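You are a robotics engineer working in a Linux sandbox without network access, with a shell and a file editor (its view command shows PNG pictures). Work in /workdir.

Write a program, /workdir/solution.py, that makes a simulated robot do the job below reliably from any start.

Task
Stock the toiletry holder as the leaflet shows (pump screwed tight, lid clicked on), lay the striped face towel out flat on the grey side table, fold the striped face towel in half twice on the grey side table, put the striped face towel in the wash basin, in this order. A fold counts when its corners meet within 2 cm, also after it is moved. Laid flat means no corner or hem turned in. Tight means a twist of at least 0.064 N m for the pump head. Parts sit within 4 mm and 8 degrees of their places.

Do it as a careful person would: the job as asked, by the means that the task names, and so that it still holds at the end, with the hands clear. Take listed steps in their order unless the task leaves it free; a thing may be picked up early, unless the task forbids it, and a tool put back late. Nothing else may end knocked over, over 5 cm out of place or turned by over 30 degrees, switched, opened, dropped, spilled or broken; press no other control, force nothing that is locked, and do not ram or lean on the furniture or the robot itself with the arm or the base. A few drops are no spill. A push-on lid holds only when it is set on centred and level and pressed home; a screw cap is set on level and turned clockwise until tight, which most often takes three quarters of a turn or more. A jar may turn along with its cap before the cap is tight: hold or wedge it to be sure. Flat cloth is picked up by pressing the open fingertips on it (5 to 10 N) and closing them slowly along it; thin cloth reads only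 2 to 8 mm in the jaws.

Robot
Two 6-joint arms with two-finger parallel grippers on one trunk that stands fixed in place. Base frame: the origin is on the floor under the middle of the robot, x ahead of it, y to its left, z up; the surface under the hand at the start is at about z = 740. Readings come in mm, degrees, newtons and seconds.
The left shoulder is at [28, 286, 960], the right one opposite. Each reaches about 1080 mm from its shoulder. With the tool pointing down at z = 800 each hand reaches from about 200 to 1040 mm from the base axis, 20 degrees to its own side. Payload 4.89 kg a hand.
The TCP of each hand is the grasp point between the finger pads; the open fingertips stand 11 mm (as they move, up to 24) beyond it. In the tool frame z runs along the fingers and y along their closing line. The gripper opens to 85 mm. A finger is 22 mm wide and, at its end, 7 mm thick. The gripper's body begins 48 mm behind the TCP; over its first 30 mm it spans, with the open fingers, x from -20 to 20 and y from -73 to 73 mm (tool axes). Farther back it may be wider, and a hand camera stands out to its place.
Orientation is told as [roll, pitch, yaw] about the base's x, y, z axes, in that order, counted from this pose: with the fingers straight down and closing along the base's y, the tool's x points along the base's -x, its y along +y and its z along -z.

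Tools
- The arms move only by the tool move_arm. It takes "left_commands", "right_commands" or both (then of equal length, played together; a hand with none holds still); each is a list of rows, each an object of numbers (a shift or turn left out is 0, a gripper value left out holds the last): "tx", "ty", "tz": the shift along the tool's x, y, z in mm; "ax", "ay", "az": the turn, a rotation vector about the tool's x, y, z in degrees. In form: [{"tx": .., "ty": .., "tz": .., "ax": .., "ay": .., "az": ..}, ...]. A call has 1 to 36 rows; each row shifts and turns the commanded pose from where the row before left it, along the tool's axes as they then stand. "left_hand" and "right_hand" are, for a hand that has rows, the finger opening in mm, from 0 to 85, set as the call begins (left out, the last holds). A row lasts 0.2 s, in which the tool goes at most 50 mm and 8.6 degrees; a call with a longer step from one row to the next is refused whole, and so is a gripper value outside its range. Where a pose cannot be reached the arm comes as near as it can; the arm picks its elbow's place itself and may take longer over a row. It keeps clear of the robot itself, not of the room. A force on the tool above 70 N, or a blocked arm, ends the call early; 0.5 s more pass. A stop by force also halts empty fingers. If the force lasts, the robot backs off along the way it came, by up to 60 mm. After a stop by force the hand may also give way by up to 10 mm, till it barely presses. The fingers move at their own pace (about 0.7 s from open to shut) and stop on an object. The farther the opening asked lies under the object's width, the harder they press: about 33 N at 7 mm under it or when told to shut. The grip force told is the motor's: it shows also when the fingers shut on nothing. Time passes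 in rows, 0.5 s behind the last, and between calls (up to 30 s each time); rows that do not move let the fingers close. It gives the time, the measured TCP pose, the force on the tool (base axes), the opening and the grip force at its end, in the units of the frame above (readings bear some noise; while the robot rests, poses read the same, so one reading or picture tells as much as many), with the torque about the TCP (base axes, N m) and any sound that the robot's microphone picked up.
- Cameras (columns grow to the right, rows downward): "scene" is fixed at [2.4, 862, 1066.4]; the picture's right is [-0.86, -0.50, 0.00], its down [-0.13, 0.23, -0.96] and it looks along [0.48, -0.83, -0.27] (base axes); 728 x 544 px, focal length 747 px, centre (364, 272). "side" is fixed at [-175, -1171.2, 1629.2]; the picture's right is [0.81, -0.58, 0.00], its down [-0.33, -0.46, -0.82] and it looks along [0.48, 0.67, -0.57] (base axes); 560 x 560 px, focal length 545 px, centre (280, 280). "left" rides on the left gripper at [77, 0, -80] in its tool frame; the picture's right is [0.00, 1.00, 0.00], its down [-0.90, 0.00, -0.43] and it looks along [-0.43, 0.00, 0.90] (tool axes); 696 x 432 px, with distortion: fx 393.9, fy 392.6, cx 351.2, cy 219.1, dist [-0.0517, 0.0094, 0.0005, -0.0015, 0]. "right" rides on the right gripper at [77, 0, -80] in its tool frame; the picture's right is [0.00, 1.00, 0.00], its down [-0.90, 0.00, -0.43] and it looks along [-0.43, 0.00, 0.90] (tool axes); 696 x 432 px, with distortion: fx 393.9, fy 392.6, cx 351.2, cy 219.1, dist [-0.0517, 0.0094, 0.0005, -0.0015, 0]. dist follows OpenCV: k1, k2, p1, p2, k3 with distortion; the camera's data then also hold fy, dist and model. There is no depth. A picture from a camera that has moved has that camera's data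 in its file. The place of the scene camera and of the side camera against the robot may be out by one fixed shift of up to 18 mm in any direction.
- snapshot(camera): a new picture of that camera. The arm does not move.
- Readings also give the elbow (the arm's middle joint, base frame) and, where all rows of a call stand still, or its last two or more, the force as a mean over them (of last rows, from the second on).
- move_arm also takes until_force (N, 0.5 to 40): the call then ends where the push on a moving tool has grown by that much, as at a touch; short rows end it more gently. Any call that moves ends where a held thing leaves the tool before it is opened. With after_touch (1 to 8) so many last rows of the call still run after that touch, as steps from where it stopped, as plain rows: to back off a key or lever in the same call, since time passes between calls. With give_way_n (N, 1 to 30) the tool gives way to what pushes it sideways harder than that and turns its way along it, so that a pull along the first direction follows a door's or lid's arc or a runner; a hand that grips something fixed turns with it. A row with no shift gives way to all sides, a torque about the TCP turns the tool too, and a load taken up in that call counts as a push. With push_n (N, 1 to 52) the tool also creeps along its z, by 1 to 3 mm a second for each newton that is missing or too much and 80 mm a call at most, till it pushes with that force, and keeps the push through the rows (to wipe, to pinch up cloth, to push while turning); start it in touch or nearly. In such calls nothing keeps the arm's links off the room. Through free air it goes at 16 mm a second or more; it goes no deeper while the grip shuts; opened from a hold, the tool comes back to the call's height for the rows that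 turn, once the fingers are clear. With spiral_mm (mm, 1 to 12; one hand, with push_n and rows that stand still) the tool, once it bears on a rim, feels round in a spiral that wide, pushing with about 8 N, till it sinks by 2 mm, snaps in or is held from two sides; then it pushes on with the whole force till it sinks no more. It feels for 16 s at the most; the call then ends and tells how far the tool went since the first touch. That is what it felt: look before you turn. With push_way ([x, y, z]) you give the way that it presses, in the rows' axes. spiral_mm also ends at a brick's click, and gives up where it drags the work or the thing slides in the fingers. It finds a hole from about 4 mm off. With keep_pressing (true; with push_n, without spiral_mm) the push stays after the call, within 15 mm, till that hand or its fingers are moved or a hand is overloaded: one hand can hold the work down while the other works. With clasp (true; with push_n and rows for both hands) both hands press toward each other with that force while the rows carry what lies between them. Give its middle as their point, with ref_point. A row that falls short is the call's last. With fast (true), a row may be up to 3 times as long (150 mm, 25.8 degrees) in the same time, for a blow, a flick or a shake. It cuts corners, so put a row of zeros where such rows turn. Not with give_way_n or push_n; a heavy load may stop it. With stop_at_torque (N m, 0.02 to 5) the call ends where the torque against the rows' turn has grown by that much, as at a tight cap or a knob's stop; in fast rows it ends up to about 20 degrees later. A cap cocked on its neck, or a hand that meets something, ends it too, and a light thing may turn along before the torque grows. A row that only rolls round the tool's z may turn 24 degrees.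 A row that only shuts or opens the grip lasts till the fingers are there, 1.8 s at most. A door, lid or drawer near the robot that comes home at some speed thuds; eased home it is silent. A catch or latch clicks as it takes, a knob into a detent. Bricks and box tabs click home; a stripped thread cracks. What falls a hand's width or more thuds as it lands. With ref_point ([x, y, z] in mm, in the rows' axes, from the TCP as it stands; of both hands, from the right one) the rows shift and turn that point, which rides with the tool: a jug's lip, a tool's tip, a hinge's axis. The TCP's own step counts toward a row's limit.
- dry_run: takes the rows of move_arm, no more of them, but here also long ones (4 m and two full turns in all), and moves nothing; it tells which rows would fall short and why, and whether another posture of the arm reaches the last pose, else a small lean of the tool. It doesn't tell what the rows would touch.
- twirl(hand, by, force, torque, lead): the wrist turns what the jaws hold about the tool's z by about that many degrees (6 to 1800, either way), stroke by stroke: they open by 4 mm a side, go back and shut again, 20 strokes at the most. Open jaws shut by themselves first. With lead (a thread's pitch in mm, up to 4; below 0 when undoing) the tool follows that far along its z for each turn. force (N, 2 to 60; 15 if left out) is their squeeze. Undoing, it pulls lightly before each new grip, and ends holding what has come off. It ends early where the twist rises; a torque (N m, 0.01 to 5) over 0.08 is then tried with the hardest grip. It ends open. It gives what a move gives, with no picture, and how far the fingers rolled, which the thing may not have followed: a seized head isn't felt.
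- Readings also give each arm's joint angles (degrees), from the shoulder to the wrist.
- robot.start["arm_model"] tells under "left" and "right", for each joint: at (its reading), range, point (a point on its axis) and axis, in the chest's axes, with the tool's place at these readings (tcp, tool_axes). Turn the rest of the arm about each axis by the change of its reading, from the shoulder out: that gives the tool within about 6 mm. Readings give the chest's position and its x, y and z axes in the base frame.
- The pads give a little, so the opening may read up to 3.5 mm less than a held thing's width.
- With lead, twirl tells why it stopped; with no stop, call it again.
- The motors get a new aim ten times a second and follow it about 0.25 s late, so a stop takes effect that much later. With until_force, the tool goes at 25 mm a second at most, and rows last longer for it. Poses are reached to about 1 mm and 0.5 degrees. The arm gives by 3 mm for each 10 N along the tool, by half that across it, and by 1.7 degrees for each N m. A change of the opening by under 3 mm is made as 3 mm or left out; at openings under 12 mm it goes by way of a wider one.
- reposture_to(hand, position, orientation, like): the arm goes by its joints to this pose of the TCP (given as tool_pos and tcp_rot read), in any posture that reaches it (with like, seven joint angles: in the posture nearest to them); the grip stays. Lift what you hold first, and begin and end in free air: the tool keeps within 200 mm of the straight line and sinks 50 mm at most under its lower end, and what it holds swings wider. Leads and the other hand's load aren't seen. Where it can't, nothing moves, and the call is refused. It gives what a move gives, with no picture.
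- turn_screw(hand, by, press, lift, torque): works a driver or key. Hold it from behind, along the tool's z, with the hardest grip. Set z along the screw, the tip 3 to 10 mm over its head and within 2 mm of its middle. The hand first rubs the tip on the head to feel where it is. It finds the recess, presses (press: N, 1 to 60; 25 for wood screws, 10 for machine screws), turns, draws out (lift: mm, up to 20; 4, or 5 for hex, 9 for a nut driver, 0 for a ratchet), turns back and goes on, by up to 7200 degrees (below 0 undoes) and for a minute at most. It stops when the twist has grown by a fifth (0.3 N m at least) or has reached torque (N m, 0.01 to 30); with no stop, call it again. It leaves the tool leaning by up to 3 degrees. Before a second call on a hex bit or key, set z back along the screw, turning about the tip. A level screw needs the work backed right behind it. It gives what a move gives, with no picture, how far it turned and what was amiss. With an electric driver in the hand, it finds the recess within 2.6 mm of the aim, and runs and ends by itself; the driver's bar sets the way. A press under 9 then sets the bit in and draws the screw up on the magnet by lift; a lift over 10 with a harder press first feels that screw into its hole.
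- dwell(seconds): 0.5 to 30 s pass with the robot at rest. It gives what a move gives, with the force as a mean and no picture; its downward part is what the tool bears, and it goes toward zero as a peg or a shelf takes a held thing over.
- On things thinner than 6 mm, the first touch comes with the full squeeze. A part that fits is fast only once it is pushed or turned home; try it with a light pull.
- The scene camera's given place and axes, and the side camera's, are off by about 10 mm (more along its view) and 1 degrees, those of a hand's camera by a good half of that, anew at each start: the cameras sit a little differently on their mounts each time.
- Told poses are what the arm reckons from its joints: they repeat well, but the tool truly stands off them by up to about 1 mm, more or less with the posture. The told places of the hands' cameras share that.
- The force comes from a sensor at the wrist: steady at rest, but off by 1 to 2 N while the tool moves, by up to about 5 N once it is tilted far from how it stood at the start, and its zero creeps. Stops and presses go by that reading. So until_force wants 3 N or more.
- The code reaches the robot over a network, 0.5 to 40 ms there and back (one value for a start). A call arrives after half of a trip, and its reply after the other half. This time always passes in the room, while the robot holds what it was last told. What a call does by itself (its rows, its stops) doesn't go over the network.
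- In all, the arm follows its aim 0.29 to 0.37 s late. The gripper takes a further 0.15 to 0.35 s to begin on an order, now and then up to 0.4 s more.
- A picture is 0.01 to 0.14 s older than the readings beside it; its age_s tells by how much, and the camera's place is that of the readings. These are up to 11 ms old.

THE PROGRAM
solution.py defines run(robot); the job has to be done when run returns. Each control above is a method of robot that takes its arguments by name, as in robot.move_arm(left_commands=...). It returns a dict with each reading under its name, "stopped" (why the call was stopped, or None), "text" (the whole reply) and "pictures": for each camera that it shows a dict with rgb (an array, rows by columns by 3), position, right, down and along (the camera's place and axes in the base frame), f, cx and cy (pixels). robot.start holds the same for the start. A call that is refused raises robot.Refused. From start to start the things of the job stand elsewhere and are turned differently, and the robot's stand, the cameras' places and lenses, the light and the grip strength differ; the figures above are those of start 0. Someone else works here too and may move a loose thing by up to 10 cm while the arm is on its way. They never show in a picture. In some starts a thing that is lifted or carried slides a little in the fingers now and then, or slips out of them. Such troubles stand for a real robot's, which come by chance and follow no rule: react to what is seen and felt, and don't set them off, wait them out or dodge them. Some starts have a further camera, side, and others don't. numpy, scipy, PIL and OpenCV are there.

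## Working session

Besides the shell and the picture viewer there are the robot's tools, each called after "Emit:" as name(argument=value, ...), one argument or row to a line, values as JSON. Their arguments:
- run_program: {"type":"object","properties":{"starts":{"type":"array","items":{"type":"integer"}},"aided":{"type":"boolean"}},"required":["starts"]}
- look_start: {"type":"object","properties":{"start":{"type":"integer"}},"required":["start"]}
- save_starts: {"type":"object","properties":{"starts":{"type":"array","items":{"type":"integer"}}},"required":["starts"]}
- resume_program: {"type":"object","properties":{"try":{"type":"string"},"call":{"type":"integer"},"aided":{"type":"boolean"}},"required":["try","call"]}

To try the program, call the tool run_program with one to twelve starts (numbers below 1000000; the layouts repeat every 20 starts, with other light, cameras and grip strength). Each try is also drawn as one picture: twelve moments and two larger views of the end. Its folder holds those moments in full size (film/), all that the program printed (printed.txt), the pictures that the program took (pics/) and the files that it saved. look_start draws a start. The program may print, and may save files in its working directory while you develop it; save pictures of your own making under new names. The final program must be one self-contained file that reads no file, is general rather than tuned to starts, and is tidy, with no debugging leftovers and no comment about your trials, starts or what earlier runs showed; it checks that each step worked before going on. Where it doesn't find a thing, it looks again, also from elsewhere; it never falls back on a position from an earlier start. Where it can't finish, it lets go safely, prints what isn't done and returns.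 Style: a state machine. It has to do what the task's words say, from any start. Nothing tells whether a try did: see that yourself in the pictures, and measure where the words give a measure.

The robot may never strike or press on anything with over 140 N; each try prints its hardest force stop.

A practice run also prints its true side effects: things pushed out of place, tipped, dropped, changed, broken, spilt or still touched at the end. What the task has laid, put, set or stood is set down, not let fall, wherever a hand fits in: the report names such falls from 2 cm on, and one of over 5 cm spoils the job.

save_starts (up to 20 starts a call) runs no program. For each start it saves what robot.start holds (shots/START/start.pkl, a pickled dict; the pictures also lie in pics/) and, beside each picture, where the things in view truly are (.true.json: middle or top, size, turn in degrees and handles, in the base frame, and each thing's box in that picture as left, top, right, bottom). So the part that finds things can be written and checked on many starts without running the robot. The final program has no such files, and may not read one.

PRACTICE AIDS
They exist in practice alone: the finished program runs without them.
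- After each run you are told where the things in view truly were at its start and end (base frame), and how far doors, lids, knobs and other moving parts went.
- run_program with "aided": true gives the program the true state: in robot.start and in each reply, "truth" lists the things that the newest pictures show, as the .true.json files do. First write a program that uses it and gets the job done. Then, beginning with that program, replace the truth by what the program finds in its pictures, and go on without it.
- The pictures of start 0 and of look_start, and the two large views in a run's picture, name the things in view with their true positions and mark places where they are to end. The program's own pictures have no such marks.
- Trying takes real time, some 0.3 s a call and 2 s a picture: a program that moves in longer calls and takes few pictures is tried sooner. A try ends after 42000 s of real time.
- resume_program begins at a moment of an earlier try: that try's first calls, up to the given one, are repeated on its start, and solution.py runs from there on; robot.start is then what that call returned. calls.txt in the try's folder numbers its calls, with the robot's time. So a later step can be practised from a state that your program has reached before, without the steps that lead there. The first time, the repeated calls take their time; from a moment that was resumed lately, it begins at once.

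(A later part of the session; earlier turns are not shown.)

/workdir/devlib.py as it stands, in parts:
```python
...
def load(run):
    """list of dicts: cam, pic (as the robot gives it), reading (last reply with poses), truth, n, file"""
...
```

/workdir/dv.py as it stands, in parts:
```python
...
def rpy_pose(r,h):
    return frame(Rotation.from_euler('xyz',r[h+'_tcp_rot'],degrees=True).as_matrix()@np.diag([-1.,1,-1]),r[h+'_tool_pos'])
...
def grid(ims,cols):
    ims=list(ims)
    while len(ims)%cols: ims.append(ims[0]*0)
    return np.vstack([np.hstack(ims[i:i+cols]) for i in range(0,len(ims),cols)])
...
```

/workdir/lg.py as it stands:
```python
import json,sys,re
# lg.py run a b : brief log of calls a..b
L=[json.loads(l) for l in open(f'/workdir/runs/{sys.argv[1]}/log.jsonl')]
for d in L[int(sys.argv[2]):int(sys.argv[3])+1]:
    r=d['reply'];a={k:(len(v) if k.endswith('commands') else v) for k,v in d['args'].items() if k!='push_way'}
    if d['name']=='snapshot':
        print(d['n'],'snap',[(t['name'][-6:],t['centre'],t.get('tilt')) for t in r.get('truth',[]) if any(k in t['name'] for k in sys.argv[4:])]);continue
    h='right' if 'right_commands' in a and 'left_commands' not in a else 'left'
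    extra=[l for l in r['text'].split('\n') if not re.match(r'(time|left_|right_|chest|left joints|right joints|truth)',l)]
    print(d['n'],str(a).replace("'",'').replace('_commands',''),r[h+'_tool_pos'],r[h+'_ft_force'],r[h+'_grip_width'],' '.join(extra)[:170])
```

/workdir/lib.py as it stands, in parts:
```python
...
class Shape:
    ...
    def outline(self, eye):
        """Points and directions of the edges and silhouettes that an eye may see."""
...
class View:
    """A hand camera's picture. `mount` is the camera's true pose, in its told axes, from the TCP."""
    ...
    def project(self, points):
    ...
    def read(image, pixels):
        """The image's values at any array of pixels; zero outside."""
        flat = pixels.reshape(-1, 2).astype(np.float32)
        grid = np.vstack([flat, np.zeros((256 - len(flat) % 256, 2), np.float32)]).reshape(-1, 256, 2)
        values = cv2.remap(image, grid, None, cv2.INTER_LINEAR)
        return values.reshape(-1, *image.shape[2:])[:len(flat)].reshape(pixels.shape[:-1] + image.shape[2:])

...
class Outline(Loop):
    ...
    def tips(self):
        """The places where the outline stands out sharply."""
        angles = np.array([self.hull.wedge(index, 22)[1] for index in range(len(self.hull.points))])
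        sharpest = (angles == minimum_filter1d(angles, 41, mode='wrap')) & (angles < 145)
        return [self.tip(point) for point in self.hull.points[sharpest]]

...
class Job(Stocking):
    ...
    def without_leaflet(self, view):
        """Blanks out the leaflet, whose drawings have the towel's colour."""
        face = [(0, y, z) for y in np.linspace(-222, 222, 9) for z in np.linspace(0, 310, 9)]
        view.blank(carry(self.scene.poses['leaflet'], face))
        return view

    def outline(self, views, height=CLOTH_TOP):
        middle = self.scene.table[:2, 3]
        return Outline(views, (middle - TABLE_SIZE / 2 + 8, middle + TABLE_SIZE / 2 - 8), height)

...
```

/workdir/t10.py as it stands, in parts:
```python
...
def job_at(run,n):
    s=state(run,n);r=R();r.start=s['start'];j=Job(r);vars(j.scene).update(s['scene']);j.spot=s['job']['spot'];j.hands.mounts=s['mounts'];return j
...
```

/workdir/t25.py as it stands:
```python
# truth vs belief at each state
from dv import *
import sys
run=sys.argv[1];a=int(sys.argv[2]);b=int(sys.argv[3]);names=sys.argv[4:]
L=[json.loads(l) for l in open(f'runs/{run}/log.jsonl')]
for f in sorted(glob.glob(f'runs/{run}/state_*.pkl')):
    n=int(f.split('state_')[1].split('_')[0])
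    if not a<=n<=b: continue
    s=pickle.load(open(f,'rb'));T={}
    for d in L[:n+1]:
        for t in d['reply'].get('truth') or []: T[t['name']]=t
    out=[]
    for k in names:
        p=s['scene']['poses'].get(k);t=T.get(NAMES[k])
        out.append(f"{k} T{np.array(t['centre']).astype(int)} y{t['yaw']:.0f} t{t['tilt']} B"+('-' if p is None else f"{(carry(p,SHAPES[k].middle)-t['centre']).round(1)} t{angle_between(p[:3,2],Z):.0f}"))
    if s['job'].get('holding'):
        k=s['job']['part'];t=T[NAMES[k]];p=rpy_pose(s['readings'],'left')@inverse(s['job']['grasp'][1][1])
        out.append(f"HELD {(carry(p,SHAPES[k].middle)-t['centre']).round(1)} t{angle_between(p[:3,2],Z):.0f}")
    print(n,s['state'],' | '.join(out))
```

```bash
cd /workdir; export OMP_NUM_THREADS=1 OPENBLAS_NUM_THREADS=1; for d in runs/014_* runs/015_* runs/027_*; do echo -n "${d:5} "; awk '/^== seat soap/{f=1;next} /^==/{if(f==1 && $2=="survey"){f=2}else f=0} f==1&&/seat|spiral/{printf "%s %s %s; ",$1,$2,$3} f==2&&/sits soap/{printf "%s | ",$0}' $d/notes.txt; echo; done | cut -c1-200; python t25.py 027_start50 60 102 dish; grep -n "dish" runs/027_start50/notes.txt | head -12; python lg.py 027_start55 76 100 | cut -c1-200
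```

```text
014_start0 
014_start1 
014_start10 seat True 0.2; 
014_start11 seat True 1.5; 
014_start12 seat True 1.1; 
014_start15 seat True 3.9; spiral 3.0 [4.19; 
014_start16 seat True 5.2; spiral 3.7 [2.41; 
014_start17 seat True 1.1; 
014_start18 seat True 1.2; 
014_start2 
014_start4 seat True 2.8; 
014_start5 seat True 1.5; 
015_start21 seat True 2.4;   sits soap 0.62 0.66 0.9 0.84 | 
015_start22 seat True 1.6;   sits soap 0.63 0.62 1.3 0.9 | 
015_start23 seat True -0.2;   sits soap 0.56 0.72 1.0 0.95 | 
015_start25 seat True 1.3;   sits soap 0.53 0.59 0.6 0.83 | 
015_start27 seat True 0.2;   sits soap 0.62 0.64 1.5 0.79 | 
015_start28 seat True 1.2;   sits soap 0.57 0.57 1.2 0.95 | 
015_start29 seat True 0.0;   sits soap 0.58 0.56 1.9 0.91 | 
015_start31 seat True 0.7;   sits soap 0.64 0.69 0.3 0.77 | 
015_start32 seat True 1.7;   sits soap 0.39 0.5 0.9 0.35 | 
015_start35 
015_start36 seat True 7.0;   sits soap 0.41 0.51 3.6 0.94 | 
015_start37 seat True 2.0;   sits soap 0.56 0.61 0.8 0.9 | 
027_start40 seat True 2.8;   sits soap 0.63 0.6 2.1 0.47 | 
027_start41 seat True 1.7;   sits soap 0.69 0.69 1.1 0.91 | 
027_start43 
027_start44 seat True 0.7;   sits soap 0.55 0.58 0.3 0.58 | 
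027_start46 seat True 0.7;   sits soap 0.48 0.54 1.0 0.95 | 
027_start50 seat True 6.8;   sits soap 0.52 0.68 3.4 0.92 | 
027_start51 seat True 1.7;   sits soap 0.66 0.71 0.9 0.88 | 
027_start53 seat True 1.7;   sits soap 0.6 0.64 1.6 0.99 | 
027_start54 
027_start55 seat True 1.5;   sits soap 0.59 0.62 0.8 0.79 | 
027_start58 seat True 1.0;   sits soap 0.62 0.65 0.3 0.96 | 
027_start59 seat True 1.5;   sits soap 0.76 0.75 0.7 0.44 | 
61 screw dish T[500 296 755] y-91 t0 B[-0.3  0.4  0.1] t2
88 survey dish T[500 296 755] y-91 t0 B[-0.3  0.4  0.1] t2
97 take dish T[500 296 755] y-91 t0 B[-0.1  0.5  0.2] t2
102 recover dish T[514 324 755] y-93 t0 B[-14.  -27.7   0.1] t2
6:  find dish 0.5
25:  track dish 0.6 0.81 [ 0.1 -0.3  0.1]
44:  track dish 0.6 0.84 [-0.  -0.1 -0.4]
61:  track dish 0.54 0.88 [0.3 0.1 0.1]
63:== take dish 97 176.0
64:shift dish 0.2 52 [500.7  456.36 746.32] 0
65:plan dish inf False 52 72 2 0
66:  confirm dish 0.55 0.7 0.3 [ 0.1 -0.3 -0. ] [-0.   0.  -0.1]
68:!! the fingers did not close on the dish as planned
69:== recover dish 102 185.9
70:== survey dish 104 189.4
75:  track dish 0.13 0.3 [ 13.8 -15.   -5.6]
76 snap []
77 {left: 7, fast: True, left_hand: 52.0} [588.2, 368.6, 910.8] [-0.2, -0.1, 0.1] 52.1 
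78 snap []
79 {left: 11, until_force: 6} [588.2, 368.8, 857.6] [0.3, -0.1, -0.1] 52.1 
80 {left: 5, fast: True} [588.3, 369.1, 855.6] [-0.1, -0.4, 0.4] 52.1 
81 {left: 1, left_hand: 21.0} [588.1, 369.2, 855.7] [-0.4, -0.2, 0.1] 28.8 
82 {left: 16, push_n: 5, stop_at_torque: 0.08} [587.3, 368.3, 854.4] [-2.2, -2.4, 6.3] 28.8 
83 {left: 1, left_hand: 52.0} [587.2, 368.2, 854.4] [0.4, 0.0, 0.8] 52.1 
84 {left: 13, fast: True} [588.9, 368.9, 855.4] [0.2, 0.1, 0.4] 52.1 
85 {left: 1, left_hand: 21.0} [588.6, 368.8, 855.5] [-0.4, 0.1, -0.1] 28.8 
86 {left: 18, push_n: 5, stop_at_torque: 0.08} [588.2, 369.2, 853.6] [-2.7, -0.5, 3.8] 28.8 
87 {left: 1, left_hand: 52.0} [588.1, 369.3, 853.6] [0.4, 0.3, 0.2] 52.1 
88 {left: 13, fast: True} [588.6, 368.0, 855.1] [0.8, -0.2, 0.0] 52.1 
89 {left: 1, left_hand: 21.0} [589.1, 367.7, 855.3] [-0.7, 0.6, 0.5] 28.8 
90 {left: 18, push_n: 5, stop_at_torque: 0.08} [588.7, 367.1, 853.5] [0.0, -1.1, 0.3] 28.8 stopped in row 13 (left hand): the torque grew by the amount asked; the commanded pose is now the measured on
91 {left: 1} [588.6, 367.4, 853.6] [0.7, 0.5, 0.2] 28.8 
92 {left: 1} [588.6, 367.3, 853.3] [-0.1, -0.6, -0.1] 28.8 
93 {left: 1} [588.6, 367.3, 853.9] [-0.1, 0.3, 0.4] 28.8 
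94 {left: 6, push_n: 5, stop_at_torque: 0.08} [588.7, 367.3, 853.4] [-0.2, 0.5, 0.4] 28.8 stopped in row 2 (left hand): the torque grew by the amount asked; the commanded pose is now the measured one
95 {left: 1} [588.8, 367.3, 853.2] [1.1, 0.2, 0.1] 28.8 
96 {left: 1} [588.7, 367.3, 853.3] [0.2, -0.2, 0.5] 28.8 
97 {left: 1} [589.0, 367.3, 853.4] [1.7, -0.3, 0.2] 28.8 
98 {left: 1} [589.1, 367.3, 853.6] [1.3, 0.0, 0.2] 28.8 
99 {left: 1, left_hand: 52.0} [588.5, 367.0, 854.0] [0.2, -0.4, 0.0] 52.5 
100 {left: 3} [588.2, 367.3, 908.4] [0.2, 0.0, 0.1] 52.5 
```

```bash
cd /workdir; export OMP_NUM_THREADS=1 OPENBLAS_NUM_THREADS=1; cat > t28.py <<'E'
import json,sys
run=sys.argv[1];a,b=map(int,sys.argv[2:4])
for l in open(f'runs/{run}/log.jsonl'):
    d=json.loads(l)
    if not a<=d['n']<=b or d['name']=='snapshot': continue
    r=d['reply'];T={t['name']:t for t in r.get('truth') or []}
    f=lambda k:(T[k]['centre'],T[k]['yaw'],T[k]['tilt']) if k in T else None
    print(d['n'],r['left_joint angles'][-1],r['left_moment'],r['left_ft_force'],r.get('heard',''),f('pump head'),f('body wash bottle'),f('toiletry holder')[1])
print(T['pump head'])
E
python t28.py 027_start55 63 100; for d in runs/015_* runs/027_*; do echo -n "${d:5} "; grep "stroke.*True" $d/notes.txt | awk '{printf "%s ",$2}'; grep "  step" $d/notes.txt | awk '{printf "%s ",$3}'; echo; done
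```

```text
63 9.0 [-0.13, 0.08, -0.05] [-1.4, -0.3, 1.4]  ([587.0, 373.0, 844.0], -172.0, 1) ([587.0, 369.0, 796.0], -169.0, 0) -79.0
64 9.6 [-0.07, 0.06, 0.0] [-2.0, -0.8, 2.3]  ([586.0, 373.0, 832.0], -171.0, 0) ([587.0, 369.0, 797.0], -169.0, 0) -79.0
65 -15.2 [0.07, 0.22, 0.18] [-2.1, -2.3, 6.3]  ([588.0, 372.0, 832.0], 159.0, 0) ([587.0, 369.0, 796.0], -169.0, 0) -79.0
66 -15.4 [0.08, 0.18, 0.22] [-0.9, -1.5, 2.2]  ([588.0, 372.0, 832.0], 159.0, 0) ([587.0, 369.0, 796.0], -169.0, 0) -79.0
67 -19.7 [0.06, 0.19, 0.19] [-0.6, -1.4, 2.1]  ([588.0, 372.0, 832.0], 159.0, 0) ([587.0, 369.0, 796.0], -169.0, 0) -79.0
68 -19.8 [0.04, 0.1, 0.13] [-1.4, -0.7, 1.8]  ([588.0, 372.0, 832.0], 159.0, 0) ([587.0, 369.0, 796.0], -169.0, 0) -79.0
69 -79.9 [-0.03, -0.01, -0.01] [-0.1, 0.1, 0.2]  ([588.0, 372.0, 832.0], 159.0, 0) ([587.0, 369.0, 796.0], -169.0, 0) -79.0
71 2.7 [-0.04, -0.03, -0.01] [-0.3, 0.2, 0.1]  ([588.0, 372.0, 832.0], 159.0, 0) ([587.0, 369.0, 796.0], -169.0, 0) -79.0
73 0.6 [0.1, 0.03, 0.11] [0.8, 0.4, 0.4]  ([588.0, 372.0, 832.0], 159.0, 0) ([587.0, 369.0, 796.0], -169.0, 0) -79.0
75 83.7 [0.03, 0.04, 0.0] [0.2, 0.0, 0.3]  ([588.0, 372.0, 832.0], 159.0, 0) ([587.0, 369.0, 796.0], -169.0, 0) -79.0
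77 60.3 [0.02, -0.02, 0.02] [-0.2, -0.1, 0.1]  ([588.0, 372.0, 832.0], 159.0, 0) ([587.0, 369.0, 796.0], -169.0, 0) -79.0
79 60.5 [0.03, 0.03, 0.0] [0.3, -0.1, -0.1]  ([588.0, 372.0, 832.0], 159.0, 0) ([587.0, 369.0, 796.0], -169.0, 0) -79.0
80 60.5 [0.07, -0.01, 0.0] [-0.1, -0.4, 0.4]  ([588.0, 372.0, 832.0], 159.0, 0) ([587.0, 369.0, 796.0], -169.0, 0) -79.0
81 60.5 [0.07, -0.01, -0.01] [-0.4, -0.2, 0.1]  ([589.0, 372.0, 832.0], 159.0, 0) ([587.0, 369.0, 797.0], -169.0, 0) -79.0
82 -99.8 [0.02, 0.11, 0.01] [-2.2, -2.4, 6.3]  ([587.0, 366.0, 831.0], -1.0, 0) ([587.0, 370.0, 797.0], -169.0, 0) -79.0
83 -99.7 [0.0, 0.05, -0.01] [0.4, 0.0, 0.8]  ([587.0, 366.0, 831.0], -1.0, 0) ([587.0, 370.0, 796.0], -169.0, 0) -79.0
84 81.3 [-0.01, 0.04, 0.0] [0.2, 0.1, 0.4]  ([587.0, 366.0, 831.0], -1.0, 0) ([587.0, 370.0, 796.0], -169.0, 0) -79.0
85 81.2 [0.01, 0.05, -0.02] [-0.4, 0.1, -0.1]  ([588.0, 366.0, 831.0], -1.0, 1) ([587.0, 370.0, 797.0], -169.0, 1) -79.0
86 -99.4 [-0.13, 0.15, 0.0] [-2.7, -0.5, 3.8]  ([588.0, 374.0, 829.0], 178.0, 1) ([588.0, 370.0, 797.0], -169.0, 0) -79.0
87 -99.6 [-0.04, 0.06, 0.0] [0.4, 0.3, 0.2]  ([588.0, 374.0, 829.0], 178.0, 0) ([587.0, 370.0, 796.0], -169.0, 0) -79.0
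88 81.7 [0.03, 0.12, 0.0] [0.8, -0.2, 0.0]  ([588.0, 374.0, 829.0], 178.0, 0) ([587.0, 370.0, 796.0], -169.0, 0) -79.0
89 81.7 [-0.02, 0.16, -0.01] [-0.7, 0.6, 0.5]  ([589.0, 374.0, 830.0], 178.0, 1) ([588.0, 370.0, 797.0], -169.0, 1) -79.0
90 -28.0 [-0.16, 0.09, -0.03] [0.0, -1.1, 0.3]  ([591.0, 366.0, 833.0], 64.0, 1) ([588.0, 368.0, 801.0], -173.0, 1) -85.0
91 -30.9 [-0.05, 0.1, 0.02] [0.7, 0.5, 0.2]  ([591.0, 367.0, 833.0], 61.0, 1) ([588.0, 369.0, 801.0], -175.0, 1) -85.0
92 -34.0 [0.03, 0.01, 0.05] [-0.1, -0.6, -0.1]  ([591.0, 366.0, 832.0], 58.0, 1) ([588.0, 369.0, 801.0], -177.0, 1) -85.0
93 -37.0 [-0.05, 0.01, 0.03] [-0.1, 0.3, 0.4]  ([591.0, 366.0, 833.0], 55.0, 1) ([588.0, 369.0, 801.0], -177.0, 1) -85.0
94 -38.3 [0.0, 0.02, -0.02] [-0.2, 0.5, 0.4]  ([591.0, 366.0, 832.0], 53.0, 0) ([588.0, 369.0, 801.0], -172.0, 0) -85.0
95 -41.4 [-0.02, 0.15, 0.0] [1.1, 0.2, 0.1]  ([591.0, 366.0, 832.0], 50.0, 0) ([588.0, 369.0, 801.0], -175.0, 0) -85.0
96 -44.1 [-0.01, 0.16, 0.1] [0.2, -0.2, 0.5]  ([591.0, 366.0, 832.0], 48.0, 0) ([588.0, 369.0, 801.0], -177.0, 0) -85.0
97 -47.2 [0.01, 0.08, 0.1] [1.7, -0.3, 0.2]  ([591.0, 366.0, 832.0], 45.0, 0) ([588.0, 369.0, 801.0], -177.0, 0) -85.0
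98 -50.1 [-0.08, 0.1, 0.16] [1.3, 0.0, 0.2]  ([591.0, 366.0, 833.0], 42.0, 0) ([588.0, 369.0, 801.0], -177.0, 0) -85.0
99 -50.3 [0.05, 0.04, 0.01] [0.2, -0.4, 0.0]  ([591.0, 367.0, 828.0], 43.0, 0) ([589.0, 370.0, 796.0], -175.0, 0) -85.0
100 -50.3 [0.01, 0.02, -0.01] [0.2, 0.0, 0.1]  ([591.0, 367.0, 828.0], 43.0, 0) ([589.0, 370.0, 796.0], -175.0, 0) -85.0
{'name': 'pump head', 'centre': [591.0, 367.0, 828.0], 'size': [29.0, 36.0, 69.0], 'yaw': 43.0, 'tilt': 0, 'foot_top_z': [794.0, 863.0]}
015_start21 687 0.1 0.12 0.12 
015_start22 687 0.11 0.1 0.13 
015_start23 685 0.07 0.1 0.13 
015_start25 686 0.09 0.1 0.12 0.12 
015_start27 690 0.09 0.12 0.12 
015_start28 688 0.1 0.11 0.12 
015_start29 691 0.07 0.1 0.1 0.12 0.14 
015_start31 684 0.09 0.11 0.12 
015_start32 688 0.09 0.13 0.14 
015_start35 690 0.07 0.09 0.12 0.11 
015_start36 696 0.14 0.35 
015_start37 684 0.09 0.11 0.12 
027_start40 689 0.04 0.09 0.11 0.12 
027_start41 689 0.1 0.11 0.11 0.13 
027_start43 
027_start44 687 0.13 0.14 
027_start46 697 0.09 0.11 0.33 
027_start50 684 0.03 0.11 0.14 
027_start51 691 0.1 0.11 0.11 0.13 
027_start53 696 9 0.22 0.22 0.11 0.12 
027_start54 697 0.17 0.17 
027_start55 473 0.03 0.06 0.04 0.01 0.11 0.11 0.17 
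027_start58 689 0.08 0.12 0.12 
027_start59 696 0.32 
```

```bash
cd /workdir; export OMP_NUM_THREADS=1 OPENBLAS_NUM_THREADS=1; cat t10.py | head -30; cat > t29.py <<'E'
from t10 import *
import re
lib.note=lambda *a:None
ims=[]
for run,ns in (('027_start41',(403,408,413,423)),('027_start50',None),('027_start46',None)):
    N=open(f'runs/{run}/notes.txt').read()
    if ns is None: ns=[int(m) for m in re.findall(r'not where it was\n== recover \w+ (\d+)',N)][:3]
    for n in ns:
        j=job_at(run,n);D=[d for d in devlib.load(run) if d['n']<=n][-1];h=D['cam']
        v=j.without_leaflet(View(D['pic'],rpy_pose(D['reading'],h),D['reading'][h+'_grip_width'],j.hands.mounts[h]))
        o=j.outline([v]);im=v.rgb[:,:,::-1].copy()
        for u in v.project(o.points[::3]): cv2.circle(im,tuple(int(a) for a in u),1,(255,0,0),-1)
        for t in o.tips(): cv2.circle(im,tuple(int(a) for a in v.project(t.place)),5,(0,0,255),1)
        for m in j.tried[-2:]: cv2.circle(im,tuple(int(a) for a in v.project(m)),5,(0,255,0),2)
        ims.append(im)
cv2.imwrite('v/a.png',cv2.resize(grid(ims,3),None,fx=.7,fy=.7,interpolation=cv2.INTER_AREA))
E
python t29.py
```

```text
from dv import *
import lib,types
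lib.note=print
class R: pass
def job_at(run,n):
    s=state(run,n);r=R();r.start=s['start'];j=Job(r);vars(j.scene).update(s['scene']);j.spot=s['job']['spot'];j.hands.mounts=s['mounts'];return j
def views_at(j,run,n,k=2):
    D=[d for d in devlib.load(run) if d['n']>=n][:k]
    V=[View(d['pic'],rpy_pose(d['reading'],d['cam']),d['reading'][d['cam']+'_grip_width'],j.hands.mounts[d['cam']]) for d in D]
    face = [(0, y, z) for y in np.linspace(-222, 222, 9) for z in np.linspace(0, 310, 9)]
    for v in V: v.blank(carry(j.scene.poses['leaflet'], face))
    return V,D
if __name__=='__main__':
  for st,n in ((0,36),(3,36),(11,36),(16,36),(2,65),(5,65),(16,52),(14,52),(3,52),(0,52),(11,52)):
    run=f'017_start{st}';j=job_at(run,n+1);V,D=views_at(j,run,n)
    t=time.time();o=j.outline(V);tips,tools=j.choose_tips(o)
    print(st,n,o.whole,round(time.time()-t,2),{h:(tips[h].place[:2].round().tolist(),round(heading(tools[h][:3,1])-90),round(j.clearance(h,tools[h],40))) for h in tips})
```

View /workdir/v/a.png

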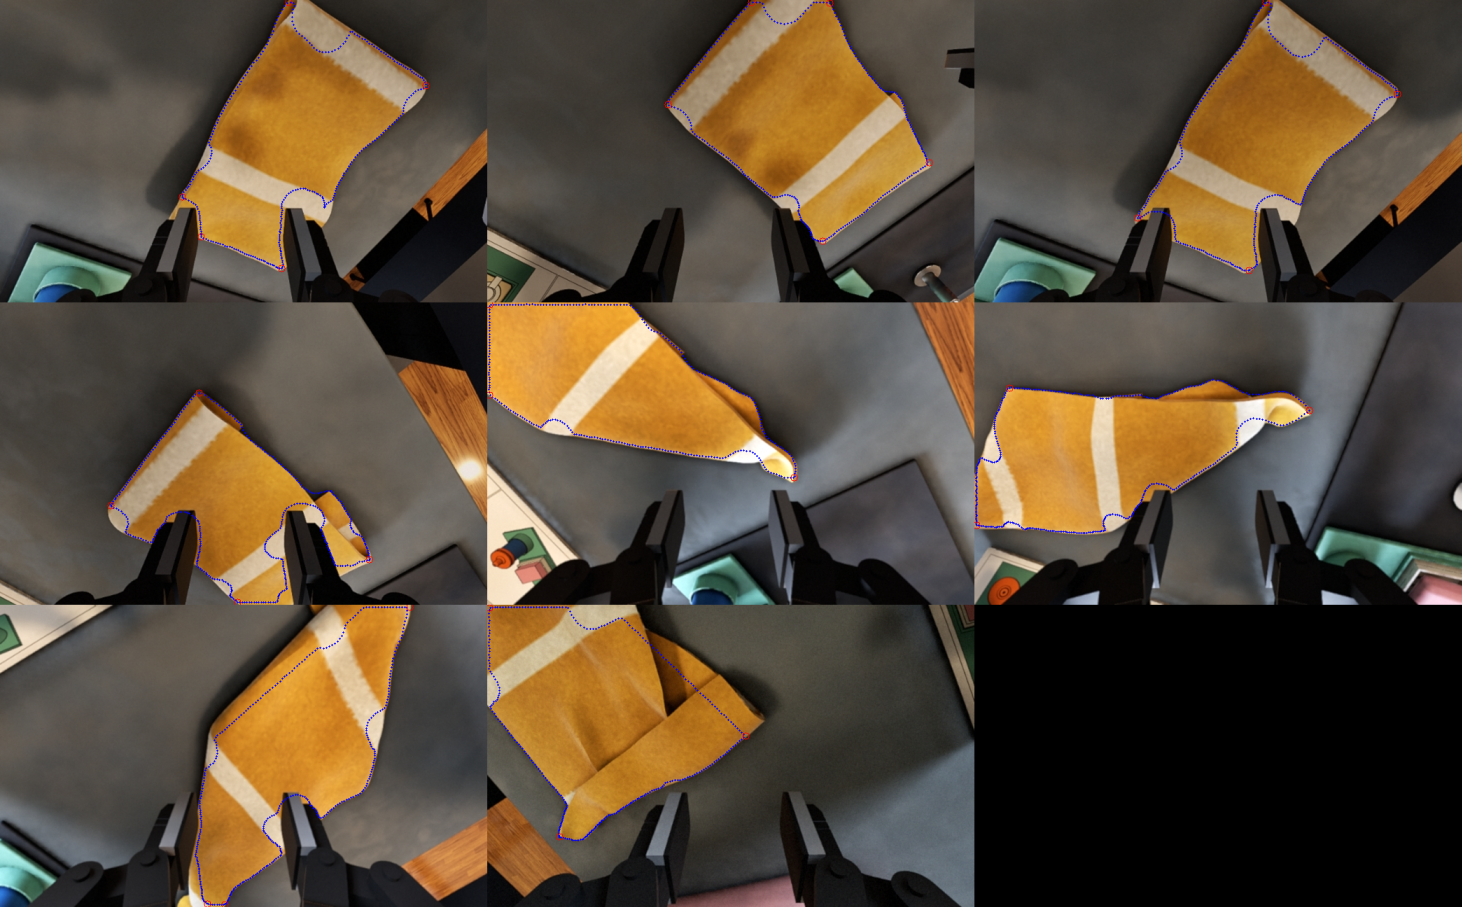

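```bash
cd /workdir && wc -l prog/*
```

```text
    84 prog/00_head.py
   142 prog/10_shapes.py
   169 prog/20_vision.py
   154 prog/25_parts.py
   133 prog/30_table.py
   120 prog/35_cloth.py
   161 prog/40_robot.py
   158 prog/50_plan.py
   158 prog/55_scene.py
   350 prog/60_stock.py
   493 prog/70_towel.py
    30 prog/80_run.py
  2152 total
```

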